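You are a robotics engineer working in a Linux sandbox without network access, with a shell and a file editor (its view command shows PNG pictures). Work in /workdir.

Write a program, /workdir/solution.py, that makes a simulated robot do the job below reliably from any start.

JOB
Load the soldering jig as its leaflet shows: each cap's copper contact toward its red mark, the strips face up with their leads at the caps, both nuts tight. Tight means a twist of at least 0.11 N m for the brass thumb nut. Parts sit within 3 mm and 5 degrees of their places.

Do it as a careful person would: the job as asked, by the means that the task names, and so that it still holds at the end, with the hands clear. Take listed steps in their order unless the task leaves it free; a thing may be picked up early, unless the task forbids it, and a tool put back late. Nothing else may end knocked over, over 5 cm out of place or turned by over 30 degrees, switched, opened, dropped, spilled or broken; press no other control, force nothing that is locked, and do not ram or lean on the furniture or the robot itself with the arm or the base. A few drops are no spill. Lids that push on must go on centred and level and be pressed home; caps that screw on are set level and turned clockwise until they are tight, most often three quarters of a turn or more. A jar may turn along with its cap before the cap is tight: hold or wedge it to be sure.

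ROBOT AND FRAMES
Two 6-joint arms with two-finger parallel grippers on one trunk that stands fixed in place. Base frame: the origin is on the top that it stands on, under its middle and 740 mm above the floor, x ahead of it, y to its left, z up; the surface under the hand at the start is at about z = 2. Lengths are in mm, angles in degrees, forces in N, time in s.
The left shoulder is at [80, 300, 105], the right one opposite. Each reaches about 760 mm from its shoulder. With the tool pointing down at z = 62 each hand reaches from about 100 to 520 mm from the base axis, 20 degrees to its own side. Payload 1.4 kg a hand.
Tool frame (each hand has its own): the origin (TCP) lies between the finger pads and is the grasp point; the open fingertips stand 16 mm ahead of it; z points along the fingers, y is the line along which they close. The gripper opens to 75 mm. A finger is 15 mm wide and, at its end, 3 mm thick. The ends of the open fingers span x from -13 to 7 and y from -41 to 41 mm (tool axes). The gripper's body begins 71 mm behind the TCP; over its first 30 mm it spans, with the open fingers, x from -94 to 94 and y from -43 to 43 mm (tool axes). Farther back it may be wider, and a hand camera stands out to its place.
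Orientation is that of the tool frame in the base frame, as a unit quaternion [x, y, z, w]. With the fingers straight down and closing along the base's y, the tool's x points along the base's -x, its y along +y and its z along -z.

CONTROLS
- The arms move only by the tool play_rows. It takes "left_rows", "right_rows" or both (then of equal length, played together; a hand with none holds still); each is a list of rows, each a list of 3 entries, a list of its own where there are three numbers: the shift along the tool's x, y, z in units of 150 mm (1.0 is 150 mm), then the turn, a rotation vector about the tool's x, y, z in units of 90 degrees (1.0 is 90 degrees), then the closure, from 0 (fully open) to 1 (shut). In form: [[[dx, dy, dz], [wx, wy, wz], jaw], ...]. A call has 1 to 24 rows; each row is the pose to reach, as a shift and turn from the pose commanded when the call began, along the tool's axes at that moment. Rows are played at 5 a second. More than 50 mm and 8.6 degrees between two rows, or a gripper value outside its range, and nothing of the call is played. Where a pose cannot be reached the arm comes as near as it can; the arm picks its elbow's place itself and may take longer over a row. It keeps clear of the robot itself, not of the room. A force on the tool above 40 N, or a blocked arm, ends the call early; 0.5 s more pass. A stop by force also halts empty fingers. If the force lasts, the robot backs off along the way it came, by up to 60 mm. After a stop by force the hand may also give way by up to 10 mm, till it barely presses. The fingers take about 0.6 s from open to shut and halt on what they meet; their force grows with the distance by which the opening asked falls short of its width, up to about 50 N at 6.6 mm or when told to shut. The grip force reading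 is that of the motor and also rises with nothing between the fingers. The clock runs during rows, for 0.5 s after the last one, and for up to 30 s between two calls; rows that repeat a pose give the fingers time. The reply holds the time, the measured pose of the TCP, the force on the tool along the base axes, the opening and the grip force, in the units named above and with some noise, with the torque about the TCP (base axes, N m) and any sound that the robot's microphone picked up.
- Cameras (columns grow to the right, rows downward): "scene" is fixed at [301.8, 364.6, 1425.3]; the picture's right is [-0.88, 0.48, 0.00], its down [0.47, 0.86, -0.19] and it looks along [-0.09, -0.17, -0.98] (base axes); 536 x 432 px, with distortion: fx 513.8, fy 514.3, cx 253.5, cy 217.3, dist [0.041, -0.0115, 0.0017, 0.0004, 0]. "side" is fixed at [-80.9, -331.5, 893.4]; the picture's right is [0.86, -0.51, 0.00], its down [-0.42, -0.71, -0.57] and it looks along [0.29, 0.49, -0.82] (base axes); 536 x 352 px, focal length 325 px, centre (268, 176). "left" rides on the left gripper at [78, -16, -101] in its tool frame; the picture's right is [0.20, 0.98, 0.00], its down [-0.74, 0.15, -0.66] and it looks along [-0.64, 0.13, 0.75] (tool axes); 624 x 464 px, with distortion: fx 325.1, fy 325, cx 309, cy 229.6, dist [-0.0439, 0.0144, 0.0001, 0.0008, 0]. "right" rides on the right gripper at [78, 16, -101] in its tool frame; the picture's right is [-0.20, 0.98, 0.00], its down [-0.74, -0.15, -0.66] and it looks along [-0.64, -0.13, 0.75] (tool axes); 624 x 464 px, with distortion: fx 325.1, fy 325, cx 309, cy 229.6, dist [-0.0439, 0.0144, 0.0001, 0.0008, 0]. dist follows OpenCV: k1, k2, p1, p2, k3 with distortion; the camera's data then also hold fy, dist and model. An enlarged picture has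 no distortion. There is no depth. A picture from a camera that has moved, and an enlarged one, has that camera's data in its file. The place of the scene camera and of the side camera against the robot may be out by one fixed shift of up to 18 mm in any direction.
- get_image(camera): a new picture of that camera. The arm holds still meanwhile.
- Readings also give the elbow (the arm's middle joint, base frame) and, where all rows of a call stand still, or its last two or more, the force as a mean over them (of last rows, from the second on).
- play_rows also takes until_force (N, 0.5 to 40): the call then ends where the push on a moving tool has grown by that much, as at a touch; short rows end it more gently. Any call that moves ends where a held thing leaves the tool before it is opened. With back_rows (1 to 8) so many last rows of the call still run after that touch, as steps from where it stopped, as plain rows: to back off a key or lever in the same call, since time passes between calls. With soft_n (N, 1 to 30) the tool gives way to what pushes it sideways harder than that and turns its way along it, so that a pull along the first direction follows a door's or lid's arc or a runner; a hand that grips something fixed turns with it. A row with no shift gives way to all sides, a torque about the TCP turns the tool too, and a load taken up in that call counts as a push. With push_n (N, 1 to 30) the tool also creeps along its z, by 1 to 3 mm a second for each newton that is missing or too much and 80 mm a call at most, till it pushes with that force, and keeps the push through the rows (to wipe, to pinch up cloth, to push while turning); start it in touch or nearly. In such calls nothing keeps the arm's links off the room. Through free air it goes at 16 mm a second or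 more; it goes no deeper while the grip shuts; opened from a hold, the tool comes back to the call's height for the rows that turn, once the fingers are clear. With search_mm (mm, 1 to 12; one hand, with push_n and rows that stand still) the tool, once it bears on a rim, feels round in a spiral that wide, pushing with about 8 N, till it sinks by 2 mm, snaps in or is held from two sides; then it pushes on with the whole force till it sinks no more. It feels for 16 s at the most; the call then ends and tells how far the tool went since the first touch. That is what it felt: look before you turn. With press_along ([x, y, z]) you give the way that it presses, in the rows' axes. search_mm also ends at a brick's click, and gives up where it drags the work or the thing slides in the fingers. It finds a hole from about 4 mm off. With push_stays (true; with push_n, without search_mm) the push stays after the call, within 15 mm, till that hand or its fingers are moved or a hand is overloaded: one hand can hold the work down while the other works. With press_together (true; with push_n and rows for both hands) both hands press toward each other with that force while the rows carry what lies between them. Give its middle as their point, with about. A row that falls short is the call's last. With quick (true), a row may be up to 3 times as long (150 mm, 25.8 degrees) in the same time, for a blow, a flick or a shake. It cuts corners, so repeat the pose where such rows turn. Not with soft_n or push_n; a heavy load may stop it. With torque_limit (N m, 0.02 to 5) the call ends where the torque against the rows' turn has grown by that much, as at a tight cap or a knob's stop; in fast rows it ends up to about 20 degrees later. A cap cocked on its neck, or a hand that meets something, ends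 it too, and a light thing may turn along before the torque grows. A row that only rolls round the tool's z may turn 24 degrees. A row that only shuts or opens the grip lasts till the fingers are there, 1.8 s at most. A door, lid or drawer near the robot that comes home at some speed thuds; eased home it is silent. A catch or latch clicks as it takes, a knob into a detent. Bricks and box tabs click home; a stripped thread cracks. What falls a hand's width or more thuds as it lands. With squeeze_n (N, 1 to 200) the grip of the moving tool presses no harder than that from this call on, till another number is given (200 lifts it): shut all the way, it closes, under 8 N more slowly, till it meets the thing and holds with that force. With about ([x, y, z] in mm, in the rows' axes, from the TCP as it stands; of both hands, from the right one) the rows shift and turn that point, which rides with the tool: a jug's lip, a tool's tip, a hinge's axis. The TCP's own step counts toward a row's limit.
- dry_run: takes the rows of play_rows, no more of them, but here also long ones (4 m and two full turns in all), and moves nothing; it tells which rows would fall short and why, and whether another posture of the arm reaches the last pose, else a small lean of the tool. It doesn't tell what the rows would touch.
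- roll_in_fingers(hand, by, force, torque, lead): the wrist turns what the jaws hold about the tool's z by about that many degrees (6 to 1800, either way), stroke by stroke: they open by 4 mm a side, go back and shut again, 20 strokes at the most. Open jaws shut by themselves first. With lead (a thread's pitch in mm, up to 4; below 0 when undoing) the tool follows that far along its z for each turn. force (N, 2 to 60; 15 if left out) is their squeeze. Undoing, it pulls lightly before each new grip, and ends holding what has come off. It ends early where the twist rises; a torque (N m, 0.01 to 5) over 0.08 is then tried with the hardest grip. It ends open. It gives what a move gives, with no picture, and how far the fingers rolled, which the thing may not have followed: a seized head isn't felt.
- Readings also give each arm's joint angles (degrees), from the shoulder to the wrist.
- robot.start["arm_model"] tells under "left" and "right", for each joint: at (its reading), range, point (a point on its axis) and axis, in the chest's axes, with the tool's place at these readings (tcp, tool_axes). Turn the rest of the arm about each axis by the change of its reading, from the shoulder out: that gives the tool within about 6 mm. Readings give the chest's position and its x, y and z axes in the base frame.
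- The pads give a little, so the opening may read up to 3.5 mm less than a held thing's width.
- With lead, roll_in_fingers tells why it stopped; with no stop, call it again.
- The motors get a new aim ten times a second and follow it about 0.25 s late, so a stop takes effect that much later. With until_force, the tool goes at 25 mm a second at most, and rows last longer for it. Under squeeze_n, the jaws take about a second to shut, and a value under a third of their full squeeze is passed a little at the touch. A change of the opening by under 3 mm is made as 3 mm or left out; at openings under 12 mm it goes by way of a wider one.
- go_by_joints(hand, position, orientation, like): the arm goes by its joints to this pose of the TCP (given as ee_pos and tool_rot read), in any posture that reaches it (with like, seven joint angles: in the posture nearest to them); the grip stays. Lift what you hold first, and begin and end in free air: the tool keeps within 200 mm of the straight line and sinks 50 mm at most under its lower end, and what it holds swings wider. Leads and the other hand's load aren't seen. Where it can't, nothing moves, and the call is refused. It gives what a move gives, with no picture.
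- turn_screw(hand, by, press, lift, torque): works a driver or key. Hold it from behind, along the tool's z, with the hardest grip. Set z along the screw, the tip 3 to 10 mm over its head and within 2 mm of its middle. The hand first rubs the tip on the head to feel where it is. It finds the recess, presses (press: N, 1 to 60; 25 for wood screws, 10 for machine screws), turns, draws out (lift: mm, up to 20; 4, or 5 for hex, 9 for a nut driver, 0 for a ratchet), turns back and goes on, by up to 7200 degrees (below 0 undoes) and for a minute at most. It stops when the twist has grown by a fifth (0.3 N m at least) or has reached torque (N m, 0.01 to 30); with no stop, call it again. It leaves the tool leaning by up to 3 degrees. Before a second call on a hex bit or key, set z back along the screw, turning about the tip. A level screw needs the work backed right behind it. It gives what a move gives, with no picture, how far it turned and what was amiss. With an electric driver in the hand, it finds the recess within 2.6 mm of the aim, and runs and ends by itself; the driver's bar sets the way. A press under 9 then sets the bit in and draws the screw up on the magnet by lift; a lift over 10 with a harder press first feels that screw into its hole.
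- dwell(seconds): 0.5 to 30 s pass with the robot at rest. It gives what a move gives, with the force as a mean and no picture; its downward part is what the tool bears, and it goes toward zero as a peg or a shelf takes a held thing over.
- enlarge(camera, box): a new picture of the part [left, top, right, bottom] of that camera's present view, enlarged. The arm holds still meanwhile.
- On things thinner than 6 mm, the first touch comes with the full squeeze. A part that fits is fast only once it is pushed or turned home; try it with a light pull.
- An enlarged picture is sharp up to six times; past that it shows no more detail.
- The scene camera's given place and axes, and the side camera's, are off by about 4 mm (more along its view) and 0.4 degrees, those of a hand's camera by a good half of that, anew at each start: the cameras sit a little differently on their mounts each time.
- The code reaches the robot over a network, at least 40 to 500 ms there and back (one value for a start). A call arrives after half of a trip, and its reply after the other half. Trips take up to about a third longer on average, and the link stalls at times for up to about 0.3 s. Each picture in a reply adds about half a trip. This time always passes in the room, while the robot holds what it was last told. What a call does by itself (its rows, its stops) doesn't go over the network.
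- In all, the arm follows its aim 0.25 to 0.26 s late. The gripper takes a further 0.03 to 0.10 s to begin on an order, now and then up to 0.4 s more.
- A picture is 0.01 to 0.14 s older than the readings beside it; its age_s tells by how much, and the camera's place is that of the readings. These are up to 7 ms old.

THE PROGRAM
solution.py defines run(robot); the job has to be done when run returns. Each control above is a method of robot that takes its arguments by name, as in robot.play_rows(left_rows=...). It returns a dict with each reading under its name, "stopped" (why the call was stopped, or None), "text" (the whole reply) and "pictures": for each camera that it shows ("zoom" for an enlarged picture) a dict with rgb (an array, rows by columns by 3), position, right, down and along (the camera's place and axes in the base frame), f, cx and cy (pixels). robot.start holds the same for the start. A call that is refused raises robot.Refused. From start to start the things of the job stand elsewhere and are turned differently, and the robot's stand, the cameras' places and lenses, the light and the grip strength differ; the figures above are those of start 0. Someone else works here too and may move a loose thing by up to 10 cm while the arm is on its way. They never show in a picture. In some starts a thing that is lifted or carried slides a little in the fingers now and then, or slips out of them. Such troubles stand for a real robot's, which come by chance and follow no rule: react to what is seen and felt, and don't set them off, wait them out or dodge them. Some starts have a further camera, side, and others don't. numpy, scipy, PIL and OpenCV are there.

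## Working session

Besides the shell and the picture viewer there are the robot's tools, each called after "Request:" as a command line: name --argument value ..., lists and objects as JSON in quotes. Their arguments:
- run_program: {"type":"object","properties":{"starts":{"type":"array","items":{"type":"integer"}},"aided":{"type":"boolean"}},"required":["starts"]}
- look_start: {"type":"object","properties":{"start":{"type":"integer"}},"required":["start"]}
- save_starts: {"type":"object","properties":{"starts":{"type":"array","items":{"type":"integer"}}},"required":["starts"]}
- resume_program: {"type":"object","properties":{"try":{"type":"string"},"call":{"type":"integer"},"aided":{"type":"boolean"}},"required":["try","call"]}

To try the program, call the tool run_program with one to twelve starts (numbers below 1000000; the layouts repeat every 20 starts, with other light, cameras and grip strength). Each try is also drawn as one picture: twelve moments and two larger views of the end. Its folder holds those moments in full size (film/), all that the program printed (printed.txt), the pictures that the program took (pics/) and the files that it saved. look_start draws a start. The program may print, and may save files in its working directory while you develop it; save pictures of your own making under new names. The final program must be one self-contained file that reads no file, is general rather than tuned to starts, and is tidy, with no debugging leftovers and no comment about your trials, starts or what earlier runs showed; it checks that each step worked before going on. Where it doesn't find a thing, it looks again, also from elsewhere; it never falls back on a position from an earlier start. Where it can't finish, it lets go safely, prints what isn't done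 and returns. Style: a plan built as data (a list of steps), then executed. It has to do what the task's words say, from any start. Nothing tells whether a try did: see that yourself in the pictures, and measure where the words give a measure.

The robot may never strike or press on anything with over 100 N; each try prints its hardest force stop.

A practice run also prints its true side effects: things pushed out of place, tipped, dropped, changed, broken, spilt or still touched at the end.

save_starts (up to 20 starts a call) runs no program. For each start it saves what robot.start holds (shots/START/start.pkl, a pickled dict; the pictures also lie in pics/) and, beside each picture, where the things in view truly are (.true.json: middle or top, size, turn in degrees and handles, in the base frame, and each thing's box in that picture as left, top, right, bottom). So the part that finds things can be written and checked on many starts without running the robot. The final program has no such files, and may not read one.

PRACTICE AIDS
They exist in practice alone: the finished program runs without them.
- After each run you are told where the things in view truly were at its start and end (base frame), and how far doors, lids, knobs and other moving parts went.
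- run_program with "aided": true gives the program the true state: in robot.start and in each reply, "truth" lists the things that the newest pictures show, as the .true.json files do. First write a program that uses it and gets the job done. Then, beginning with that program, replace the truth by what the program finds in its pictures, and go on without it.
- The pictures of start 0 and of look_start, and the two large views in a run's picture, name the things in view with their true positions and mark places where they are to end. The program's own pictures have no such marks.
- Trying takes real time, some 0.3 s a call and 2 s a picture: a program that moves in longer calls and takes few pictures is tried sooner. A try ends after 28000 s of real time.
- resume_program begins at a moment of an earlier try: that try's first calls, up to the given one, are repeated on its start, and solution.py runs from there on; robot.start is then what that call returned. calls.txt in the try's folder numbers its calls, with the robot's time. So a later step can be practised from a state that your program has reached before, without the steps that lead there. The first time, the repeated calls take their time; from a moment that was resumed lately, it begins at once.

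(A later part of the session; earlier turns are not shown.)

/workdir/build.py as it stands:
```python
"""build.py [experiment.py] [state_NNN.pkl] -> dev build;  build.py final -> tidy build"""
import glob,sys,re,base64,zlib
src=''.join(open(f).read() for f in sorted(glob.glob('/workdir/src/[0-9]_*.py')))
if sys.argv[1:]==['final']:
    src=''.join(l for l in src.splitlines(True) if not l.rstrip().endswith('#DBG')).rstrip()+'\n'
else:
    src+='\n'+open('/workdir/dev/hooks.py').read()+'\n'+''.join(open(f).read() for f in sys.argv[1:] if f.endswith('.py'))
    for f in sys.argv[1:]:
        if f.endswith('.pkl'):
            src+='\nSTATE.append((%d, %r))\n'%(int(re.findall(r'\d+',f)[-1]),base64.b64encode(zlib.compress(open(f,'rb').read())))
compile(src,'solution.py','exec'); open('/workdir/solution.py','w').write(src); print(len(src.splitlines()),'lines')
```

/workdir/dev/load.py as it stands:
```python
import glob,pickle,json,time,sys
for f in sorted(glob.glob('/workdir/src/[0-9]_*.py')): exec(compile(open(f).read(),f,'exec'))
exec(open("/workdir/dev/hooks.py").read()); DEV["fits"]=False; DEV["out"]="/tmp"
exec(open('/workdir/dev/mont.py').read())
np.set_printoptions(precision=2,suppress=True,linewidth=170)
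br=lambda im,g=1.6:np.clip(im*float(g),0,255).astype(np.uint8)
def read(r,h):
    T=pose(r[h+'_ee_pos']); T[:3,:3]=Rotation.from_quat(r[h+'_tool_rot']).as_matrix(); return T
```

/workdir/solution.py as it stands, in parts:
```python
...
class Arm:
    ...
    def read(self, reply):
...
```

```bash
cd /workdir && export OPENBLAS_NUM_THREADS=1; (python3 dev/plantest.py 0 1 2 3 4 5 6 7 8 9 > /tmp/w/p1.txt 2>&1 &) ; timeout 560 python3 dev/plantest.py 10 11 12 13 14 15 16 17 18 19 > /tmp/w/p2.txt 2>&1; sleep 15; cat /tmp/w/p1.txt /tmp/w/p2.txt
```

```text
0 [205.5 140. ] cL0/p0 cL0/p0 cL0/p0 cL0/p0 cL2/p0 pL0/p0 sL2/p0 sL3/p15 sR4/p15 sR2/p0 sR0/p0 bL2/p0 nL1/p0 nR1/p0 3s
1 [255.5 -10. ] cL2/p-15 cL0/p0 cL0/p0 cL0/p0 cL0/p0 pL0/p0 sR2/p15 sR2/p0 sR0/p0 sR0/p0 sR0/p0 bR2/p0 nR10/p-15> nL0/p0 nR2/p0 8s
2 [255.5 190. ] cL0/p0 cL0/p0 cL0/p0 cL0/p0 cL10/p-15l> cL0/p0 pL0/p0 sL1/p0 sL2/p15 sL3/p15 sL6/p30 sR2/p15 bR8/p0> bL2/p0 nR7/p0> nL0/p0 nR10/p15> nL0/p0 8s
3 [255.5 140. ] cL0/p0 cL0/p0 cL0/p0 cL0/p0 cL2/p15 pL0/p0 sL2/p15 sL6/p30 sR6/p30 sR2/p15 sR1/p0 bL4/p15 nR7/p0> nL0/p0 nR12/p-30> nL0/p0 8s
4 [205.5 140. ] cL0/p0 cL0/p0 cL0/p0 cL0/p0 cL0/p0 pL0/p0 sL2/p0 sL3/p15 sR4/p15 sR2/p0 sR0/p0 bL2/p0 nR7/p0> nL0/p0 nR0/p0 9s
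5 [256.5 -10. ] cL2/p-15 cL0/p0 cL0/p0 cL0/p0 cL4/p-15 pL0/p0 sR2/p15 sR2/p0 sR0/p0 sR0/p0 sR0/p0 bR2/p0 nR10/p-15> nL0/p0 nR13/p0l> nR0/p0 10s
6 [255.5 190. ] cL0/p0 cL0/p0 cL0/p0 cL0/p0 cL2/p15 pL0/p0 sL1/p0 sL2/p15 sL3/p15 sL6/p30 sR2/p15 bL2/p0 nL2/p0 nR1/p0 3s
7 [255.5 -10. ] cL2/p-15 cL0/p0 cL0/p0 cL0/p0 cL0/p0 pL0/p0 sR2/p15 sR2/p0 sR0/p0 sR0/p0 sR0/p0 bR2/p0 nR12/p0l> nL0/p0 nR14/p-15l> nR0/p0 9s
8 [205.5 140. ] cL0/p0 cL0/p0 cL0/p0 cL0/p0 cL12/p15l> cL0/p0 pL0/p0 sL2/p0 sL3/p15 sR4/p15 sR2/p0 sR0/p0 bL2/p0 nR7/p0> nL0/p0 nR12/p0l> nL0/p0 9s
9 [255.5 140. ] cL0/p0 cL0/p0 cL0/p0 cL0/p0 cL2/p0 pL0/p0 sL2/p15 sL6/p30 sR6/p30 sR2/p15 sR1/p0 bL4/p0 nR7/p0> nL0/p0 nR1/p0 7s
10 [255.5  90. ] cL0/p0 cL0/p0 cL0/p0 cL2/p-15 cL0/p0 pL0/p0 sR6/p0> sL0/p0 sR6/p30 sR2/p15 sR1/p0 sR0/p0 bL7/p15 nR7/p0> nL0/p0 nR1/p0 7s
11 [255.5 -10. ] cL2/p-15 cL0/p0 cL1/p0 cL3/p15 cL5/p-15 pL0/p0 sR2/p15 sR2/p0 sR0/p0 sR0/p0 sR0/p0 bR2/p0 nR10/p-15> nL0/p0 nR0/p0 9s
12 [255.5  90. ] cL0/p0 cL0/p0 cL0/p0 cL0/p0 cL0/p0 pL0/p0 sR6/p0> sL0/p0 sR6/p30 sR2/p15 sR1/p0 sR0/p0 bL4/p15 nR7/p0> nL0/p0 nR10/p-15> nR0/p0 9s
13 [205.5 140. ] cL0/p0 cL0/p0 cL0/p0 cL0/p0 cL5/p15 pL0/p0 sL2/p0 sL3/p15 sR4/p15 sR2/p0 sR0/p0 bL4/p15 nL1/p0 nR0/p0 4s
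14 [255.5  40. ] cL0/p0 cL0/p0 cL0/p0 cL2/p-15 cL12/p30> cL0/p0 pL0/p0 sR6/p0> sL0/p0 sR2/p15 sR1/p0 sR0/p0 sR0/p0 bR4/p0 nR9/p0> nL2/p0 nR12/p-30> nR0/p0 10s
15 [255.5 140. ] cL0/p0 cL0/p0 cL0/p0 cL0/p0 cL1/p0 pL0/p0 sL2/p15 sL6/p30 sR6/p30 sR2/p15 sR1/p0 bL4/p0 nR7/p0> nL0/p0 nR13/p-30> nL0/p0 7s
16 [255.5  90. ] cL0/p0 cL0/p0 cL0/p0 cL0/p0 cL0/p0 pL0/p0 sR6/p0> sL0/p0 sR6/p30 sR2/p15 sR1/p0 sR0/p0 bR4/p15 nR7/p0> nL0/p0 nR10/p-15> nR0/p0 8s
17 [255.5  90. ] cL0/p0 cL0/p0 cL0/p0 cL0/p0 cL2/p0 pL0/p0 sR6/p0> sL0/p0 sR6/p30 sR2/p15 sR1/p0 sR0/p0 bR17/p0o> bL2/p0 nR7/p0> nL0/p0 nR0/p0 10s
18 [255.5 -10. ] cL2/p-15 cL0/p0 cL0/p0 cL2/p15 cL3/p0 pL0/p0 sR2/p15 sR2/p0 sR0/p0 sR0/p0 sR0/p0 bR2/p0 nR10/p-15> nL0/p0 nR0/p0 10s
19 [256.5  40. ] cL0/p0 cL0/p0 cL0/p0 cL0/p0 pL0/p0 sR6/p0> sL0/p0 sR2/p15 sR2/p0 sR0/p0 sR0/p0 bR4/p0 nR9/p0> nL2/p0 nR0/p0 8s
```

```bash
cd /workdir && cp -r src src_old8 && python3 build.py final && awk 'length>110{print FILENAME":"FNR": "length}' solution.py; grep -nE "DBG|note\(|checkpoint|dev_|truth|open\(" solution.py; python3 - <<'EOF'
import ast,re,collections
s=open('/workdir/solution.py').read(); t=ast.parse(s)
words=collections.Counter(re.findall(r'[A-Za-z_]\w*',s))
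names=set()
for n in ast.walk(t):
    if isinstance(n,(ast.FunctionDef,ast.ClassDef)): names.add(n.name)
    if isinstance(n,ast.Name) and isinstance(n.ctx,ast.Store): names.add(n.id)
    if isinstance(n,ast.Attribute) and isinstance(n.ctx,ast.Store): names.add(n.attr)
    if isinstance(n,ast.arg): names.add(n.arg)
print([n for n in names if words[n]<2])
# unused locals / undefined names
import builtins,symtable
glob_={x for x in dir(builtins)}|{s_.get_name() for s_ in symtable.symtable(s,'s','exec').get_symbols() if s_.is_assigned() or s_.is_imported() or s_.is_namespace()}
def walk(tb):
    for sy in tb.get_symbols():
        if sy.is_global() and sy.is_referenced() and sy.get_name() not in glob_: print('undefined',tb.get_name(),sy.get_name())
    for c in tb.get_children(): walk(c)
walk(symtable.symtable(s,'s','exec'))
for f in ast.walk(t):
    if isinstance(f,ast.FunctionDef):
        st={n.id for n in ast.walk(f) if isinstance(n,ast.Name) and isinstance(n.ctx,ast.Store)}|{a.arg for a in f.args.args}
        ld={n.id for n in ast.walk(f) if isinstance(n,ast.Name) and isinstance(n.ctx,ast.Load)}
        u=st-ld-{'_','self'}
        if u: print('unused in',f.name,u)
EOF
```

```text
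2163 lines
[]
```

Request:
run_program --starts '[72,73,74,75,76,77,78,79,80,81,82,83]'

```text
start 72: the program ran to its end; ended at 1272 s after 871 calls; force stops 0; side effects: none; picture: runs/044_start72/film.png
truly, at the start (base frame, mm): blue switch cap middle [235.0, 391.0, 8.0], turned -125.0 degrees; short led strip middle [309.0, -164.0, 27.0], turned 180.0 degrees; blue switch cap middle [239.0, 508.0, 8.0], turned 102.0 degrees; short led strip middle [309.0, -195.0, 27.0], turned 180.0 degrees; blue switch cap middle [309.0, 429.0, 8.0], turned 175.0 degrees; short led strip middle [309.0, -226.0, 27.0], turned 180.0 degrees; blue switch cap middle [499.0, 416.0, 8.0], turned -66.0 degrees; short led strip middle [309.0, -257.0, 27.0], turned 180.0 degrees; blue switch cap middle [418.0, 413.0, 8.0], turned -127.0 degrees; short led strip middle [309.0, -288.0, 27.0], turned 180.0 degrees; keeper plate middle [357.0, 295.0, 13.0], turned 1.0 degrees; pressure bar middle [360.0, -99.0, 9.0], turned 173.0 degrees; brass thumb nut middle [473.0, -185.0, 9.0], turned 175.0 degrees; brass thumb nut middle [562.0, -183.0, 9.0], turned -6.0 degrees; scrap tray middle [315.0, -470.0, 16.0], turned -87.0 degrees; jig leaflet middle [638.0, 112.0, 135.0], turned -90.0 degrees
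truly, at the end (base frame, mm): blue switch cap middle [255.0, 38.0, 20.0], turned 180.0 degrees; short led strip middle [346.0, 194.0, 28.0], turned -180.0 degrees; blue switch cap middle [255.0, 194.0, 20.0], turned -180.0 degrees; short led strip middle [347.0, 38.0, 28.0], turned -180.0 degrees; blue switch cap middle [255.0, 90.0, 20.0], turned -180.0 degrees; short led strip middle [346.0, 142.0, 28.0], turned 180.0 degrees; blue switch cap middle [255.0, 142.0, 20.0], turned 180.0 degrees; short led strip middle [347.0, -14.0, 28.0], turned -180.0 degrees; blue switch cap middle [255.0, -14.0, 20.0], turned -179.0 degrees; short led strip middle [347.0, 90.0, 28.0], turned 180.0 degrees; keeper plate middle [248.0, 90.0, 28.0], turned -90.0 degrees; pressure bar middle [309.0, 91.0, 34.0], turned -90.0 degrees; brass thumb nut middle [473.0, -185.0, 9.0], turned 175.0 degrees; brass thumb nut middle [333.0, 218.0, 21.0], turned 65.0 degrees
Done: find the parts and calibrate
Done: set the caps in their pockets
Done: lay the keeper plate on its pins
Done: lay the strips in their slots
Done: see that the caps still face their marks
Done: lay the pressure bar on its studs
Trying again: the nut is not in the fingers as it was taken
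Stopped: no nut can be brought to its place. Not done: put the nuts on the studs; run the left nut down close to the bar; run the right nut down onto the bar; run the left nut down and tighten it; tighten the right nut; try the left nut again; draw the hands back and check the loaded jig

start 73: the program ran to its end; ended at 1815 s after 909 calls; force stops 0; side effects: none; picture: runs/044_start73/film.png
truly, at the start (base frame, mm): blue switch cap middle [145.0, 449.0, 8.0], turned -107.0 degrees; short led strip middle [259.0, -114.0, 27.0], turned 180.0 degrees; blue switch cap middle [161.0, 570.0, 8.0], turned -152.0 degrees; short led strip middle [259.0, -145.0, 27.0], turned 180.0 degrees; blue switch cap middle [279.0, 461.0, 8.0], turned -128.0 degrees; short led strip middle [259.0, -176.0, 27.0], turned 180.0 degrees; blue switch cap middle [467.0, 425.0, 8.0], turned 68.0 degrees; short led strip middle [259.0, -207.0, 27.0], turned 180.0 degrees; blue switch cap middle [392.0, 436.0, 8.0], turned 138.0 degrees; short led strip middle [259.0, -238.0, 27.0], turned 180.0 degrees; keeper plate middle [317.0, 341.0, 13.0], turned -3.0 degrees; pressure bar middle [430.0, 101.0, 9.0], turned 96.0 degrees; brass thumb nut middle [346.0, -35.0, 9.0], turned 72.0 degrees; brass thumb nut middle [409.0, -105.0, 9.0], turned 36.0 degrees; scrap tray middle [265.0, -420.0, 16.0], turned -87.0 degrees; jig leaflet middle [584.0, 129.0, 135.0], turned -91.0 degrees
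truly, at the end (base frame, mm): blue switch cap middle [205.0, 88.0, 20.0], turned -179.0 degrees; short led strip middle [296.0, 244.0, 28.0], turned 180.0 degrees; blue switch cap middle [205.0, 192.0, 20.0], turned 178.0 degrees; short led strip middle [296.0, 192.0, 28.0], turned 180.0 degrees; blue switch cap middle [205.0, 36.0, 20.0], turned 179.0 degrees; short led strip middle [296.0, 140.0, 28.0], turned 180.0 degrees; blue switch cap middle [205.0, 244.0, 20.0], turned -180.0 degrees; short led strip middle [297.0, 36.0, 28.0], turned 180.0 degrees; blue switch cap middle [205.0, 140.0, 20.0], turned 179.0 degrees; short led strip middle [297.0, 88.0, 28.0], turned -180.0 degrees; keeper plate middle [198.0, 141.0, 28.0], turned -90.0 degrees; pressure bar middle [259.0, 140.0, 34.0], turned 90.0 degrees; brass thumb nut middle [259.0, 275.0, 47.0], turned -107.0 degrees; brass thumb nut middle [259.0, 5.0, 47.0], turned -35.0 degrees
Done: find the parts and calibrate
Done: set the caps in their pockets
Done: lay the keeper plate on its pins
Done: lay the strips in their slots
Done: see that the caps still face their marks
Done: lay the pressure bar on its studs
Done: put the nuts on the studs
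Done: run the left nut down close to the bar
Done: run the right nut down onto the bar
Done: run the left nut down and tighten it
Done: tighten the right nut
Done: try the left nut again
Done: draw the hands back and check the loaded jig

start 74: the program ran to its end; ended at 2485 s after 1080 calls; force stops 0; side effects: none; picture: runs/044_start74/film.png
truly, at the start (base frame, mm): blue switch cap middle [398.0, 327.0, 8.0], turned 65.0 degrees; short led strip middle [309.0, -214.0, 27.0], turned 180.0 degrees; blue switch cap middle [226.0, 352.0, 8.0], turned 16.0 degrees; short led strip middle [309.0, -245.0, 27.0], turned 180.0 degrees; blue switch cap middle [299.0, 351.0, 8.0], turned 147.0 degrees; short led strip middle [309.0, -276.0, 27.0], turned 180.0 degrees; blue switch cap middle [303.0, 442.0, 8.0], turned 13.0 degrees; short led strip middle [309.0, -307.0, 27.0], turned 180.0 degrees; blue switch cap middle [557.0, 353.0, 8.0], turned 54.0 degrees; short led strip middle [309.0, -338.0, 27.0], turned 180.0 degrees; keeper plate middle [361.0, 240.0, 13.0], turned 4.0 degrees; pressure bar middle [313.0, -390.0, 9.0], turned 17.0 degrees; brass thumb nut middle [464.0, -207.0, 9.0], turned -74.0 degrees; brass thumb nut middle [577.0, -212.0, 9.0], turned 138.0 degrees; scrap tray middle [315.0, -520.0, 16.0], turned -87.0 degrees; jig leaflet middle [630.0, 56.0, 135.0], turned -89.0 degrees
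truly, at the end (base frame, mm): blue switch cap middle [255.0, 92.0, 20.0], turned 180.0 degrees; short led strip middle [347.0, 144.0, 28.0], turned -180.0 degrees; blue switch cap middle [255.0, -12.0, 20.0], turned -180.0 degrees; short led strip middle [347.0, -12.0, 28.0], turned 180.0 degrees; blue switch cap middle [255.0, 40.0, 20.0], turned 180.0 degrees; short led strip middle [346.0, 92.0, 28.0], turned 180.0 degrees; blue switch cap middle [255.0, -64.0, 20.0], turned -180.0 degrees; short led strip middle [347.0, 40.0, 28.0], turned 180.0 degrees; blue switch cap middle [255.0, 144.0, 20.0], turned -180.0 degrees; short led strip middle [347.0, -64.0, 28.0], turned 180.0 degrees; keeper plate middle [248.0, 39.0, 28.0], turned -90.0 degrees; pressure bar middle [310.0, 39.0, 34.0], turned 90.0 degrees; brass thumb nut middle [309.0, 175.0, 47.0], turned -143.0 degrees; brass thumb nut middle [309.0, -95.0, 47.0], turned -127.0 degrees
Done: find the parts and calibrate
Trying again: the cap is not where it was
Done: set the caps in their pockets
Done: lay the keeper plate on its pins
Done: lay the strips in their slots
Done: see that the caps still face their marks
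Done: lay the pressure bar on its studs
Done: put the nuts on the studs
Done: run the left nut down close to the bar
Done: run the right nut down onto the bar
Done: run the left nut down and tighten it
Done: tighten the right nut
Done: try the left nut again
Done: draw the hands back and check the loaded jig

start 75: the program ran to its end; ended at 2181 s after 958 calls; force stops 0; side effects: none; picture: runs/044_start75/film.png
truly, at the start (base frame, mm): blue switch cap middle [245.0, 446.0, 8.0], turned -152.0 degrees; short led strip middle [309.0, -114.0, 27.0], turned 180.0 degrees; blue switch cap middle [229.0, 531.0, 8.0], turned -80.0 degrees; short led strip middle [309.0, -145.0, 27.0], turned 180.0 degrees; blue switch cap middle [330.0, 468.0, 8.0], turned -174.0 degrees; short led strip middle [309.0, -176.0, 27.0], turned 180.0 degrees; blue switch cap middle [474.0, 478.0, 8.0], turned -9.0 degrees; short led strip middle [309.0, -207.0, 27.0], turned 180.0 degrees; blue switch cap middle [397.0, 427.0, 8.0], turned -147.0 degrees; short led strip middle [309.0, -238.0, 27.0], turned 180.0 degrees; keeper plate middle [365.0, 355.0, 13.0], turned 0.0 degrees; pressure bar middle [366.0, -44.0, 9.0], turned 1.0 degrees; brass thumb nut middle [572.0, -117.0, 9.0], turned 11.0 degrees; brass thumb nut middle [453.0, -210.0, 9.0], turned 157.0 degrees; scrap tray middle [315.0, -420.0, 16.0], turned -87.0 degrees; jig leaflet middle [631.0, 151.0, 135.0], turned -91.0 degrees
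truly, at the end (base frame, mm): blue switch cap middle [255.0, 36.0, 20.0], turned 180.0 degrees; short led strip middle [346.0, 244.0, 28.0], turned 180.0 degrees; blue switch cap middle [255.0, 140.0, 20.0], turned 180.0 degrees; short led strip middle [346.0, 192.0, 28.0], turned 180.0 degrees; blue switch cap middle [255.0, 192.0, 20.0], turned 180.0 degrees; short led strip middle [346.0, 140.0, 28.0], turned -180.0 degrees; blue switch cap middle [255.0, 244.0, 20.0], turned 180.0 degrees; short led strip middle [347.0, 36.0, 28.0], turned -180.0 degrees; blue switch cap middle [255.0, 88.0, 20.0], turned 180.0 degrees; short led strip middle [346.0, 88.0, 28.0], turned -180.0 degrees; keeper plate middle [248.0, 140.0, 28.0], turned -90.0 degrees; pressure bar middle [310.0, 140.0, 34.0], turned -90.0 degrees; brass thumb nut middle [309.0, 5.0, 47.0], turned 2.0 degrees; brass thumb nut middle [309.0, 275.0, 47.0], turned -110.0 degrees
Done: find the parts and calibrate
Done: set the caps in their pockets
Done: lay the keeper plate on its pins
Done: lay the strips in their slots
Done: see that the caps still face their marks
Done: lay the pressure bar on its studs
Done: put the nuts on the studs
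Done: run the left nut down close to the bar
Done: run the right nut down onto the bar
Done: run the left nut down and tighten it
Done: tighten the right nut
Done: try the left nut again
Done: draw the hands back and check the loaded jig

start 76: the program ran to its end; ended at 1504 s after 748 calls; force stops 0; side effects: none; picture: runs/044_start76/film.png
truly, at the start (base frame, mm): blue switch cap middle [249.0, 392.0, 8.0], turned -147.0 degrees; short led strip middle [309.0, -164.0, 27.0], turned 180.0 degrees; blue switch cap middle [230.0, 513.0, 8.0], turned 7.0 degrees; short led strip middle [309.0, -195.0, 27.0], turned 180.0 degrees; blue switch cap middle [323.0, 400.0, 8.0], turned 168.0 degrees; short led strip middle [309.0, -226.0, 27.0], turned 180.0 degrees; blue switch cap middle [422.0, 477.0, 8.0], turned -145.0 degrees; short led strip middle [309.0, -257.0, 27.0], turned 180.0 degrees; blue switch cap middle [466.0, 388.0, 8.0], turned 128.0 degrees; short led strip middle [309.0, -288.0, 27.0], turned 180.0 degrees; keeper plate middle [365.0, 305.0, 13.0], turned 0.0 degrees; pressure bar middle [363.0, -117.0, 9.0], turned -5.0 degrees; brass thumb nut middle [502.0, -200.0, 9.0], turned -45.0 degrees; brass thumb nut middle [569.0, -212.0, 9.0], turned 41.0 degrees; scrap tray middle [315.0, -470.0, 16.0], turned -87.0 degrees; jig leaflet middle [631.0, 84.0, 135.0], turned -92.0 degrees
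truly, at the end (base frame, mm): blue switch cap middle [255.0, -14.0, 20.0], turned 179.0 degrees; short led strip middle [346.0, 194.0, 28.0], turned 180.0 degrees; blue switch cap middle [255.0, 90.0, 20.0], turned 180.0 degrees; short led strip middle [347.0, -14.0, 28.0], turned 180.0 degrees; blue switch cap middle [255.0, 142.0, 20.0], turned -179.0 degrees; short led strip middle [346.0, 142.0, 28.0], turned -180.0 degrees; blue switch cap middle [255.0, 38.0, 20.0], turned 180.0 degrees; short led strip middle [346.0, 38.0, 28.0], turned -180.0 degrees; blue switch cap middle [255.0, 194.0, 20.0], turned -180.0 degrees; short led strip middle [346.0, 90.0, 28.0], turned -180.0 degrees; keeper plate middle [248.0, 90.0, 28.0], turned -90.0 degrees; pressure bar middle [308.0, 90.0, 34.0], turned 90.0 degrees; brass thumb nut middle [309.0, 225.0, 53.0], turned -13.0 degrees; brass thumb nut middle [435.0, -107.0, 9.0], turned -6.0 degrees; jig leaflet middle [631.0, 84.0, 135.0], turned -92.0 degrees; scrap tray middle [315.0, -470.0, 16.0], turned -87.0 degrees
Done: find the parts and calibrate
Done: set the caps in their pockets
Done: lay the keeper plate on its pins
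Trying again: the left arm stopped: out of reach
Done: lay the strips in their slots
Done: see that the caps still face their marks
Done: lay the pressure bar on its studs
Trying again: the nut is not in the fingers as it was taken
Stopped: a pose is out of the right arm's reach. Not done: put the nuts on the studs; run the left nut down close to the bar; run the right nut down onto the bar; run the left nut down and tighten it; tighten the right nut; try the left nut again; draw the hands back and check the loaded jig

start 77: the program ran to its end; ended at 1875 s after 977 calls; force stops 0; side effects: none; picture: runs/044_start77/film.png
truly, at the start (base frame, mm): blue switch cap middle [251.0, 391.0, 8.0], turned -156.0 degrees; short led strip middle [309.0, -164.0, 27.0], turned 180.0 degrees; blue switch cap middle [244.0, 461.0, 8.0], turned 140.0 degrees; short led strip middle [309.0, -195.0, 27.0], turned 180.0 degrees; blue switch cap middle [321.0, 412.0, 8.0], turned 174.0 degrees; short led strip middle [309.0, -226.0, 27.0], turned 180.0 degrees; blue switch cap middle [480.0, 436.0, 8.0], turned 75.0 degrees; short led strip middle [309.0, -257.0, 27.0], turned 180.0 degrees; blue switch cap middle [401.0, 382.0, 8.0], turned 123.0 degrees; short led strip middle [309.0, -288.0, 27.0], turned 180.0 degrees; keeper plate middle [286.0, 283.0, 13.0], turned 3.0 degrees; pressure bar middle [502.0, -45.0, 9.0], turned -89.0 degrees; brass thumb nut middle [378.0, -124.0, 9.0], turned 99.0 degrees; brass thumb nut middle [481.0, -234.0, 9.0], turned -79.0 degrees; scrap tray middle [315.0, -470.0, 16.0], turned -87.0 degrees; jig leaflet middle [626.0, 98.0, 135.0], turned -89.0 degrees
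truly, at the end (base frame, mm): blue switch cap middle [255.0, -14.0, 20.0], turned 180.0 degrees; short led strip middle [347.0, 194.0, 28.0], turned 180.0 degrees; blue switch cap middle [255.0, 90.0, 20.0], turned 180.0 degrees; short led strip middle [346.0, 38.0, 28.0], turned -180.0 degrees; blue switch cap middle [255.0, 38.0, 20.0], turned 180.0 degrees; short led strip middle [346.0, 90.0, 28.0], turned 180.0 degrees; blue switch cap middle [255.0, 194.0, 20.0], turned -180.0 degrees; short led strip middle [346.0, 142.0, 28.0], turned 180.0 degrees; blue switch cap middle [255.0, 142.0, 20.0], turned 179.0 degrees; short led strip middle [347.0, -14.0, 28.0], turned 180.0 degrees; keeper plate middle [248.0, 90.0, 28.0], turned -90.0 degrees; pressure bar middle [309.0, 90.0, 34.0], turned 90.0 degrees; brass thumb nut middle [309.0, 225.0, 47.0], turned 169.0 degrees; brass thumb nut middle [309.0, -45.0, 47.0], turned -39.0 degrees
Done: find the parts and calibrate
Done: set the caps in their pockets
Done: lay the keeper plate on its pins
Done: lay the strips in their slots
Done: see that the caps still face their marks
Done: lay the pressure bar on its studs
Done: put the nuts on the studs
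Done: run the left nut down close to the bar
Done: run the right nut down onto the bar
Done: run the left nut down and tighten it
Done: tighten the right nut
Done: try the left nut again
Done: draw the hands back and check the loaded jig

start 78: the program ran to its end; ended at 2797 s after 1651 calls; force stops 0; side effects: none; picture: runs/044_start78/film.png
truly, at the start (base frame, mm): blue switch cap middle [248.0, 293.0, 8.0], turned -148.0 degrees; short led strip middle [309.0, -264.0, 27.0], turned 180.0 degrees; blue switch cap middle [273.0, 361.0, 8.0], turned -2.0 degrees; short led strip middle [309.0, -295.0, 27.0], turned 180.0 degrees; blue switch cap middle [341.0, 332.0, 8.0], turned 79.0 degrees; short led strip middle [309.0, -326.0, 27.0], turned 180.0 degrees; blue switch cap middle [434.0, 413.0, 8.0], turned -25.0 degrees; short led strip middle [309.0, -357.0, 27.0], turned 180.0 degrees; blue switch cap middle [516.0, 290.0, 8.0], turned 150.0 degrees; short led strip middle [309.0, -388.0, 27.0], turned 180.0 degrees; keeper plate middle [365.0, 205.0, 13.0], turned 0.0 degrees; pressure bar middle [364.0, -204.0, 9.0], turned -3.0 degrees; brass thumb nut middle [482.0, -251.0, 9.0], turned -85.0 degrees; brass thumb nut middle [484.0, -382.0, 9.0], turned 70.0 degrees; scrap tray middle [315.0, -570.0, 16.0], turned -87.0 degrees; carton of jig spares middle [580.0, 580.0, 50.0], turned -87.0 degrees
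truly, at the end (base frame, mm): blue switch cap middle [255.0, -62.0, 20.0], turned -179.0 degrees; short led strip middle [346.0, 94.0, 28.0], turned 180.0 degrees; blue switch cap middle [255.0, -10.0, 20.0], turned 180.0 degrees; short led strip middle [346.0, -10.0, 28.0], turned -180.0 degrees; blue switch cap middle [255.0, -114.0, 20.0], turned -180.0 degrees; short led strip middle [347.0, 42.0, 28.0], turned -180.0 degrees; blue switch cap middle [255.0, 42.0, 20.0], turned 179.0 degrees; short led strip middle [347.0, -62.0, 28.0], turned -180.0 degrees; blue switch cap middle [255.0, 94.0, 20.0], turned 179.0 degrees; short led strip middle [347.0, -114.0, 28.0], turned -180.0 degrees; keeper plate middle [249.0, -10.0, 28.0], turned -90.0 degrees; pressure bar middle [310.0, -10.0, 34.0], turned 90.0 degrees; brass thumb nut middle [309.0, -145.0, 47.0], turned -95.0 degrees; brass thumb nut middle [309.0, 125.0, 47.0], turned -157.0 degrees
Done: find the parts and calibrate
Trying again: the cap is not where it was
Done: set the caps in their pockets
Done: lay the keeper plate on its pins
Done: lay the strips in their slots
Done: see that the caps still face their marks
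Done: lay the pressure bar on its studs
Trying again: the left arm stopped: stopped in row 4 (left hand): the held thing left the tool; the commanded pose is now the measured one
Trying again: the fingers do not hold the nut on its rim
Done: put the nuts on the studs
Done: run the left nut down close to the bar
Done: run the right nut down onto the bar
Done: run the left nut down and tighten it
Done: tighten the right nut
Done: try the left nut again
Done: draw the hands back and check the loaded jig

start 79: the program ran to its end; ended at 2037 s after 967 calls; force stops 0; side effects: none; picture: runs/044_start79/film.png
truly, at the start (base frame, mm): blue switch cap middle [240.0, 340.0, 8.0], turned -150.0 degrees; short led strip middle [310.0, -214.0, 27.0], turned 180.0 degrees; short led strip middle [310.0, -245.0, 27.0], turned 180.0 degrees; blue switch cap middle [320.0, 365.0, 8.0], turned -170.0 degrees; short led strip middle [310.0, -276.0, 27.0], turned 180.0 degrees; blue switch cap middle [400.0, 358.0, 8.0], turned -78.0 degrees; short led strip middle [310.0, -307.0, 27.0], turned 180.0 degrees; blue switch cap middle [495.0, 346.0, 8.0], turned -9.0 degrees; short led strip middle [310.0, -338.0, 27.0], turned 180.0 degrees; keeper plate middle [311.0, 248.0, 13.0], turned 180.0 degrees; pressure bar middle [365.0, -158.0, 9.0], turned 0.0 degrees; brass thumb nut middle [438.0, -250.0, 9.0], turned 121.0 degrees; brass thumb nut middle [505.0, -252.0, 9.0], turned -139.0 degrees; scrap tray middle [315.0, -520.0, 16.0], turned -87.0 degrees; jig leaflet middle [634.0, 40.0, 135.0], turned -90.0 degrees; carton of jig spares middle [580.0, 630.0, 50.0], turned -87.0 degrees
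truly, at the end (base frame, mm): blue switch cap middle [255.0, -64.0, 20.0], turned -180.0 degrees; short led strip middle [346.0, 144.0, 28.0], turned -180.0 degrees; blue switch cap middle [255.0, 144.0, 20.0], turned 179.0 degrees; short led strip middle [347.0, -12.0, 28.0], turned -180.0 degrees; blue switch cap middle [255.0, -12.0, 20.0], turned 179.0 degrees; short led strip middle [346.0, 92.0, 28.0], turned -180.0 degrees; blue switch cap middle [255.0, 92.0, 20.0], turned 180.0 degrees; short led strip middle [347.0, -64.0, 28.0], turned -180.0 degrees; blue switch cap middle [255.0, 40.0, 20.0], turned 178.0 degrees; short led strip middle [347.0, 40.0, 28.0], turned -180.0 degrees; keeper plate middle [248.0, 40.0, 28.0], turned -90.0 degrees; pressure bar middle [310.0, 40.0, 34.0], turned 90.0 degrees; brass thumb nut middle [309.0, -95.0, 47.0], turned -87.0 degrees; brass thumb nut middle [309.0, 175.0, 47.0], turned 146.0 degrees
Done: find the parts and calibrate
Done: set the caps in their pockets
Done: lay the keeper plate on its pins
Done: lay the strips in their slots
Done: see that the caps still face their marks
Done: lay the pressure bar on its studs
Done: put the nuts on the studs
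Done: run the left nut down close to the bar
Done: run the right nut down onto the bar
Done: run the left nut down and tighten it
Done: tighten the right nut
Done: try the left nut again
Done: draw the hands back and check the loaded jig

start 80: the program ran to its end; ended at 2062 s after 896 calls; force stops 0; side effects: none; picture: runs/044_start80/film.png
truly, at the start (base frame, mm): blue switch cap middle [200.0, 445.0, 8.0], turned -156.0 degrees; short led strip middle [259.0, -114.0, 27.0], turned 180.0 degrees; blue switch cap middle [201.0, 519.0, 8.0], turned 29.0 degrees; short led strip middle [259.0, -145.0, 27.0], turned 180.0 degrees; blue switch cap middle [279.0, 451.0, 8.0], turned 150.0 degrees; short led strip middle [259.0, -176.0, 27.0], turned 180.0 degrees; blue switch cap middle [296.0, 547.0, 8.0], turned 127.0 degrees; short led strip middle [259.0, -207.0, 27.0], turned 180.0 degrees; blue switch cap middle [503.0, 451.0, 8.0], turned 47.0 degrees; short led strip middle [259.0, -238.0, 27.0], turned 180.0 degrees; keeper plate middle [350.0, 346.0, 13.0], turned -3.0 degrees; pressure bar middle [158.0, -35.0, 9.0], turned -88.0 degrees; brass thumb nut middle [367.0, -42.0, 9.0], turned -167.0 degrees; brass thumb nut middle [430.0, -183.0, 9.0], turned 161.0 degrees; scrap tray middle [265.0, -420.0, 16.0], turned -87.0 degrees; jig leaflet middle [546.0, 74.0, 135.0], turned -86.0 degrees
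truly, at the end (base frame, mm): blue switch cap middle [205.0, 36.0, 20.0], turned -180.0 degrees; short led strip middle [297.0, 244.0, 28.0], turned -180.0 degrees; blue switch cap middle [205.0, 88.0, 20.0], turned 180.0 degrees; short led strip middle [296.0, 192.0, 28.0], turned 180.0 degrees; blue switch cap middle [205.0, 140.0, 20.0], turned 180.0 degrees; short led strip middle [296.0, 140.0, 28.0], turned -180.0 degrees; blue switch cap middle [205.0, 192.0, 20.0], turned -180.0 degrees; short led strip middle [296.0, 88.0, 28.0], turned -180.0 degrees; blue switch cap middle [205.0, 244.0, 20.0], turned 180.0 degrees; short led strip middle [297.0, 36.0, 28.0], turned -180.0 degrees; keeper plate middle [198.0, 140.0, 28.0], turned -90.0 degrees; pressure bar middle [260.0, 140.0, 34.0], turned -90.0 degrees; brass thumb nut middle [259.0, 275.0, 47.0], turned 49.0 degrees; brass thumb nut middle [259.0, 5.0, 47.0], turned -73.0 degrees
Done: find the parts and calibrate
Done: set the caps in their pockets
Done: lay the keeper plate on its pins
Done: lay the strips in their slots
Done: see that the caps still face their marks
Done: lay the pressure bar on its studs
Done: put the nuts on the studs
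Done: run the left nut down close to the bar
Done: run the right nut down onto the bar
Done: run the left nut down and tighten it
Done: tighten the right nut
Done: try the left nut again
Done: draw the hands back and check the loaded jig

start 81: the program ran to its end; ended at 1806 s after 894 calls; force stops 0; side effects: none; picture: runs/044_start81/film.png
truly, at the start (base frame, mm): blue switch cap middle [248.0, 337.0, 8.0], turned -152.0 degrees; short led strip middle [309.0, -264.0, 27.0], turned 180.0 degrees; blue switch cap middle [262.0, 408.0, 8.0], turned 165.0 degrees; short led strip middle [309.0, -295.0, 27.0], turned 180.0 degrees; blue switch cap middle [325.0, 324.0, 8.0], turned 164.0 degrees; short led strip middle [309.0, -326.0, 27.0], turned 180.0 degrees; blue switch cap middle [394.0, 413.0, 8.0], turned 33.0 degrees; short led strip middle [309.0, -357.0, 27.0], turned 180.0 degrees; blue switch cap middle [429.0, 287.0, 8.0], turned -92.0 degrees; short led strip middle [309.0, -388.0, 27.0], turned 180.0 degrees; keeper plate middle [365.0, 205.0, 13.0], turned 0.0 degrees; pressure bar middle [374.0, -186.0, 9.0], turned 0.0 degrees; brass thumb nut middle [451.0, -259.0, 9.0], turned -111.0 degrees; brass thumb nut middle [535.0, -280.0, 9.0], turned -147.0 degrees; scrap tray middle [315.0, -570.0, 16.0], turned -87.0 degrees; carton of jig spares middle [580.0, 580.0, 50.0], turned -87.0 degrees
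truly, at the end (base frame, mm): blue switch cap middle [255.0, -10.0, 20.0], turned 180.0 degrees; short led strip middle [347.0, 42.0, 28.0], turned -180.0 degrees; blue switch cap middle [255.0, 94.0, 20.0], turned -179.0 degrees; short led strip middle [347.0, -10.0, 28.0], turned -180.0 degrees; blue switch cap middle [255.0, -114.0, 20.0], turned -179.0 degrees; short led strip middle [346.0, 94.0, 28.0], turned -180.0 degrees; blue switch cap middle [255.0, -62.0, 20.0], turned 180.0 degrees; short led strip middle [347.0, -114.0, 28.0], turned -180.0 degrees; blue switch cap middle [255.0, 42.0, 20.0], turned 179.0 degrees; short led strip middle [347.0, -62.0, 28.0], turned 180.0 degrees; keeper plate middle [248.0, -10.0, 28.0], turned -90.0 degrees; pressure bar middle [310.0, -10.0, 34.0], turned 90.0 degrees; brass thumb nut middle [309.0, -145.0, 47.0], turned -58.0 degrees; brass thumb nut middle [309.0, 125.0, 47.0], turned -35.0 degrees
Done: find the parts and calibrate
Done: set the caps in their pockets
Done: lay the keeper plate on its pins
Done: lay the strips in their slots
Done: see that the caps still face their marks
Done: lay the pressure bar on its studs
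Done: put the nuts on the studs
Done: run the left nut down close to the bar
Done: run the right nut down onto the bar
Done: run the left nut down and tighten it
Done: tighten the right nut
Done: try the left nut again
Stopped: a nut is not seen in its place. Not done: draw the hands back and check the loaded jig

start 82: the program ran to its end; ended at 1915 s after 983 calls; force stops 0; side effects: none; picture: runs/044_start82/film.png
truly, at the start (base frame, mm): blue switch cap middle [198.0, 478.0, 8.0], turned -90.0 degrees; short led strip middle [309.0, -64.0, 27.0], turned 180.0 degrees; blue switch cap middle [193.0, 611.0, 8.0], turned -39.0 degrees; short led strip middle [309.0, -95.0, 27.0], turned 180.0 degrees; blue switch cap middle [393.0, 508.0, 8.0], turned -172.0 degrees; short led strip middle [309.0, -126.0, 27.0], turned 180.0 degrees; blue switch cap middle [271.0, 588.0, 8.0], turned 13.0 degrees; short led strip middle [309.0, -157.0, 27.0], turned 180.0 degrees; blue switch cap middle [561.0, 498.0, 8.0], turned -151.0 degrees; short led strip middle [309.0, -188.0, 27.0], turned 180.0 degrees; keeper plate middle [384.0, 418.0, 13.0], turned 0.0 degrees; pressure bar middle [291.0, -233.0, 9.0], turned -1.0 degrees; brass thumb nut middle [470.0, -136.0, 9.0], turned 91.0 degrees; brass thumb nut middle [553.0, -162.0, 9.0], turned -32.0 degrees; scrap tray middle [315.0, -370.0, 16.0], turned -87.0 degrees; jig leaflet middle [631.0, 158.0, 135.0], turned -91.0 degrees
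truly, at the end (base frame, mm): blue switch cap middle [255.0, 190.0, 20.0], turned 180.0 degrees; short led strip middle [347.0, 294.0, 28.0], turned 180.0 degrees; blue switch cap middle [255.0, 242.0, 20.0], turned -180.0 degrees; short led strip middle [347.0, 242.0, 28.0], turned 180.0 degrees; blue switch cap middle [255.0, 86.0, 20.0], turned 180.0 degrees; short led strip middle [346.0, 190.0, 28.0], turned -180.0 degrees; blue switch cap middle [255.0, 138.0, 20.0], turned -180.0 degrees; short led strip middle [346.0, 138.0, 28.0], turned -180.0 degrees; blue switch cap middle [255.0, 294.0, 20.0], turned -180.0 degrees; short led strip middle [347.0, 86.0, 28.0], turned -180.0 degrees; keeper plate middle [248.0, 189.0, 28.0], turned -90.0 degrees; pressure bar middle [310.0, 189.0, 34.0], turned 90.0 degrees; brass thumb nut middle [309.0, 325.0, 47.0], turned -116.0 degrees; brass thumb nut middle [309.0, 55.0, 47.0], turned -56.0 degrees
Done: find the parts and calibrate
Done: set the caps in their pockets
Done: lay the keeper plate on its pins
Done: lay the strips in their slots
Done: see that the caps still face their marks
Done: lay the pressure bar on its studs
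Done: put the nuts on the studs
Done: run the left nut down close to the bar
Done: run the right nut down onto the bar
Done: run the left nut down and tighten it
Done: tighten the right nut
Done: try the left nut again
Done: draw the hands back and check the loaded jig

start 83: the program ran to its end; ended at 2307 s after 940 calls; force stops 0; side effects: none; picture: runs/044_start83/film.png
truly, at the start (base frame, mm): blue switch cap middle [240.0, 440.0, 8.0], turned -150.0 degrees; short led strip middle [309.0, -114.0, 27.0], turned 180.0 degrees; blue switch cap middle [278.0, 514.0, 8.0], turned 16.0 degrees; short led strip middle [309.0, -145.0, 27.0], turned 180.0 degrees; blue switch cap middle [322.0, 444.0, 8.0], turned 162.0 degrees; short led strip middle [309.0, -176.0, 27.0], turned 180.0 degrees; blue switch cap middle [503.0, 479.0, 8.0], turned -12.0 degrees; short led strip middle [309.0, -207.0, 27.0], turned 180.0 degrees; blue switch cap middle [422.0, 484.0, 8.0], turned 124.0 degrees; short led strip middle [309.0, -238.0, 27.0], turned 180.0 degrees; keeper plate middle [367.0, 345.0, 13.0], turned -7.0 degrees; pressure bar middle [363.0, -52.0, 9.0], turned 0.0 degrees; brass thumb nut middle [434.0, -156.0, 9.0], turned 177.0 degrees; brass thumb nut middle [545.0, -273.0, 9.0], turned -76.0 degrees; scrap tray middle [315.0, -420.0, 16.0], turned -87.0 degrees; flashlight leaflet middle [634.0, -580.0, 135.0], turned -90.0 degrees
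truly, at the end (base frame, mm): blue switch cap middle [255.0, 88.0, 20.0], turned 180.0 degrees; short led strip middle [346.0, 244.0, 28.0], turned 180.0 degrees; blue switch cap middle [255.0, 36.0, 20.0], turned -180.0 degrees; short led strip middle [346.0, 192.0, 28.0], turned -180.0 degrees; blue switch cap middle [255.0, 140.0, 20.0], turned -180.0 degrees; short led strip middle [346.0, 140.0, 28.0], turned -180.0 degrees; blue switch cap middle [255.0, 244.0, 20.0], turned 180.0 degrees; short led strip middle [347.0, 36.0, 28.0], turned -180.0 degrees; blue switch cap middle [255.0, 192.0, 20.0], turned -180.0 degrees; short led strip middle [347.0, 88.0, 28.0], turned 180.0 degrees; keeper plate middle [248.0, 139.0, 28.0], turned -90.0 degrees; pressure bar middle [310.0, 140.0, 34.0], turned -90.0 degrees; brass thumb nut middle [309.0, 275.0, 47.0], turned 9.0 degrees; brass thumb nut middle [309.0, 5.0, 47.0], turned -153.0 degrees
Done: find the parts and calibrate
Done: set the caps in their pockets
Done: lay the keeper plate on its pins
Done: lay the strips in their slots
Done: see that the caps still face their marks
Done: lay the pressure bar on its studs
Done: put the nuts on the studs
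Done: run the left nut down close to the bar
Done: run the right nut down onto the bar
Done: run the left nut down and tighten it
Done: tighten the right nut
Done: try the left nut again
Done: draw the hands back and check the loaded jig
```

```bash
cd /workdir && cp solution.py solution_044.py && ls runs/044_start72 runs/044_start72/film && ls runs/044_start72/pics | tail -30 && tail -60 runs/044_start72/calls.txt | cut -c1-150; cat dev/pv.py
```

```text
runs/044_start72:
calls.txt
film
film.png
pics
printed.txt
solution.py

runs/044_start72/film:
00_0s.png
01_38s.png
02_89s.png
03_137s.png
04_209s.png
05_293s.png
06_455s.png
07_625s.png
08_818s.png
09_956s.png
10_1122s.png
11_1272s.png
913_zoom.json
913_zoom.png
914_zoom.json
914_zoom.png
915_zoom.json
915_zoom.png
916_zoom.json
916_zoom.png
917_zoom.json
917_zoom.png
918_zoom.json
918_zoom.png
919_zoom.json
919_zoom.png
920_zoom.json
920_zoom.png
921_zoom.json
921_zoom.png
922_zoom.json
922_zoom.png
923_zoom.json
923_zoom.png
924_zoom.json
924_zoom.png
925_zoom.json
925_zoom.png
926_zoom.json
926_zoom.png
927_zoom.json
927_zoom.png
812 1246.1 s enlarge
813 1246.3 s enlarge
814 1246.6 s enlarge
815 1246.9 s enlarge
816 1247.2 s enlarge
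817 1247.4 s enlarge
818 1247.7 s enlarge
819 1248.3 s enlarge
820 1248.7 s enlarge
821 1249.2 s enlarge
822 1249.7 s enlarge
823 1250.2 s enlarge
824 1250.6 s enlarge
825 1251.1 s enlarge
826 1251.7 s enlarge
827 1253.5 s enlarge
828 1253.8 s enlarge
829 1254.2 s enlarge
830 1254.6 s enlarge
831 1255.0 s enlarge
832 1255.3 s enlarge
833 1255.7 s enlarge
834 1256.0 s enlarge
835 1256.2 s enlarge
836 1256.5 s enlarge
837 1256.8 s enlarge
838 1257.3 s enlarge
839 1257.5 s enlarge
840 1257.8 s enlarge
841 1258.1 s enlarge
842 1258.6 s enlarge
843 1259.0 s enlarge
844 1259.5 s enlarge
845 1260.0 s enlarge
846 1260.5 s enlarge
847 1261.0 s enlarge
848 1261.5 s enlarge
849 1262.0 s enlarge
850 1263.8 s enlarge
851 1264.2 s enlarge
852 1264.6 s enlarge
853 1265.0 s enlarge
854 1265.3 s enlarge
855 1265.7 s enlarge
856 1266.0 s enlarge
857 1266.3 s enlarge
858 1266.6 s enlarge
859 1266.8 s enlarge
860 1267.1 s enlarge
861 1267.4 s enlarge
862 1267.7 s enlarge
863 1267.9 s enlarge
864 1268.2 s enlarge
865 1268.8 s enlarge
866 1269.2 s enlarge
867 1269.7 s enlarge
868 1270.3 s enlarge
869 1270.8 s enlarge
870 1271.2 s enlarge
871 1271.7 s enlarge
"""pv.py RUN lo hi [cols] [w] [cam]: montage of a try's pictures -> /tmp/a.png"""
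import sys,glob,cv2,numpy as np
run,lo,hi=sys.argv[1],int(sys.argv[2]),int(sys.argv[3]); cols=int(sys.argv[4]) if len(sys.argv)>4 else 5; w=int(sys.argv[5]) if len(sys.argv)>5 else 320
cam=sys.argv[6] if len(sys.argv)>6 else ''
fs=[f for f in sorted(glob.glob(f'/workdir/runs/{run}/pics/*{cam}.png'),key=lambda f:int(f.split('/')[-1].split('_')[0])) if lo<=int(f.split('/')[-1].split('_')[0])<=hi]
ims=[]
for f in fs:
    im=cv2.imread(f); im=np.clip(im*min(2,110/im.mean()),0,255).astype(np.uint8); im=cv2.resize(im,(w,int(w*.78)),interpolation=cv2.INTER_AREA); cv2.putText(im,f.split('/')[-1][:-4],(3,14),0,.5,(0,255,255),1); ims.append(im)
while len(ims)%cols: ims.append(ims[0]*0)
cv2.imwrite('/tmp/a.png',np.vstack([np.hstack(ims[i:i+cols]) for i in range(0,len(ims),cols)])); print(len(fs))
```

View /workdir/runs/044_start72/film.png

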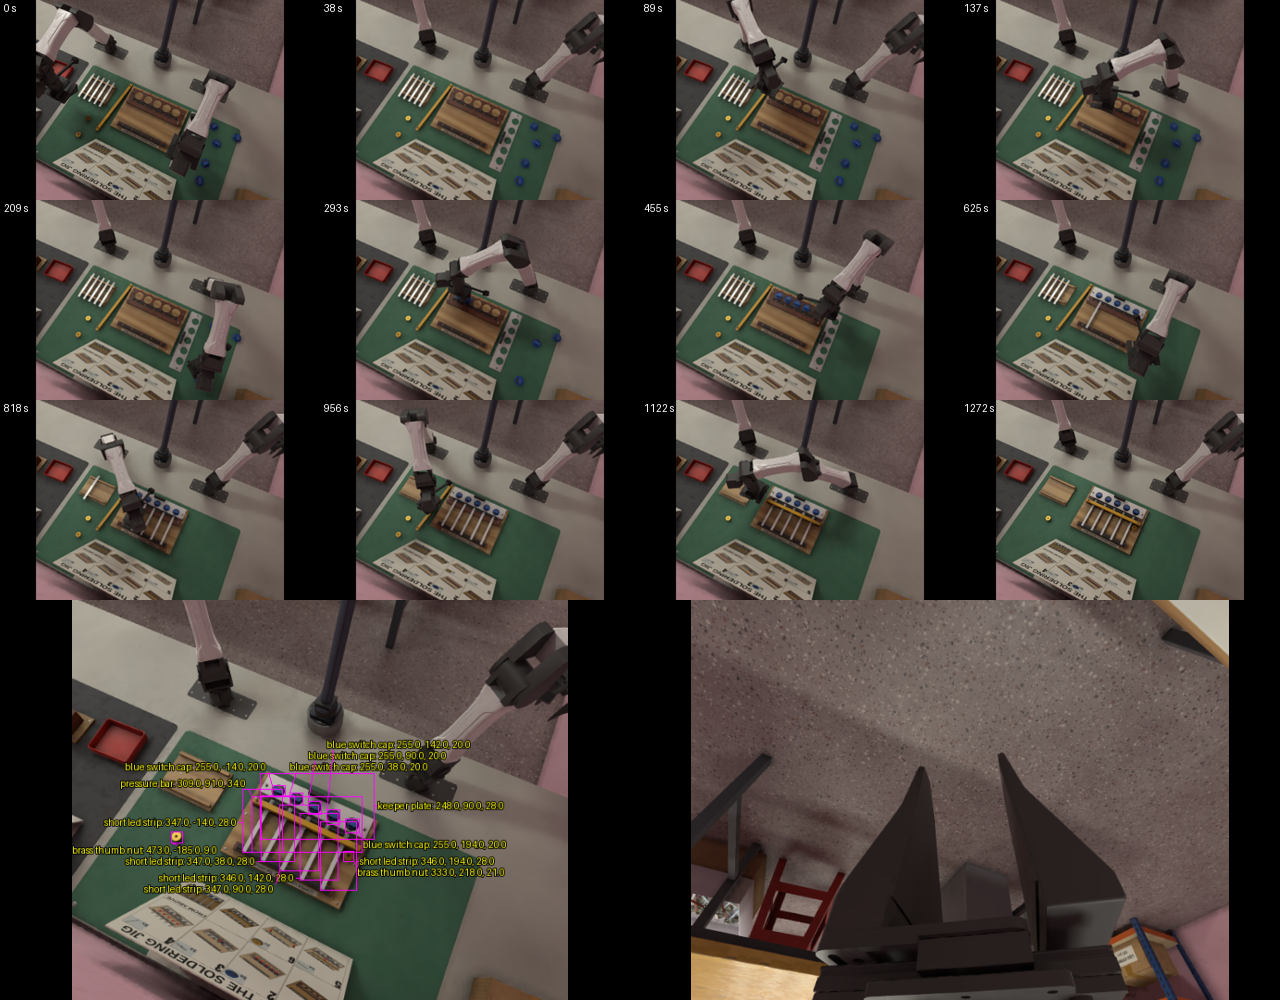

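```bash
cd /workdir && grep -vn "enlarge" runs/044_start72/calls.txt | tail -50 | cut -d: -f2 | tr '\n' ';'; ls runs/044_start72/pics/*.png | sed 's/.*\///' | tail -190 | grep -v zoom | tr '\n' ' '; python3 dev/pv.py 044_start72 904 927 6 256
```

```text
711 1131.2 s play_rows;712 1133.5 s play_rows;713 1135.1 s play_rows;714 1139.3 s play_rows;715 1140.8 s play_rows;716 1141.0 s get_image;718 1144.6 s play_rows;719 1146.1 s play_rows;720 1147.6 s play_rows;721 1149.0 s play_rows;722 1150.5 s play_rows;723 1152.0 s play_rows;724 1153.5 s play_rows;725 1155.0 s play_rows;726 1155.2 s get_image;728 1157.0 s play_rows;729 1158.4 s play_rows;730 1159.9 s play_rows;731 1161.4 s play_rows;732 1162.5 s play_rows;733 1164.4 s play_rows;734 1169.9 s play_rows;735 1171.6 s play_rows;752 1178.5 s play_rows;753 1179.4 s go_by_joints;754 1181.7 s play_rows;755 1186.6 s play_rows;756 1186.8 s get_image;757 1188.7 s play_rows;758 1190.2 s play_rows;759 1190.4 s get_image;761 1192.1 s play_rows;762 1195.2 s play_rows;763 1197.0 s play_rows;764 1199.3 s play_rows;765 1201.6 s play_rows;766 1205.0 s play_rows;767 1206.5 s play_rows;768 1206.6 s get_image;770 1209.3 s play_rows;771 1212.7 s play_rows;772 1215.8 s play_rows;773 1217.3 s play_rows;774 1218.8 s play_rows;775 1220.1 s play_rows;776 1222.0 s play_rows;777 1223.2 s play_rows;778 1225.5 s play_rows;779 1231.0 s play_rows;780 1232.5 s play_rows;730_right.png 733_right.png 759_left.png 761_left.png 770_left.png 780_left.png 811_left.png 814_left.png 823_left.png 24
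```

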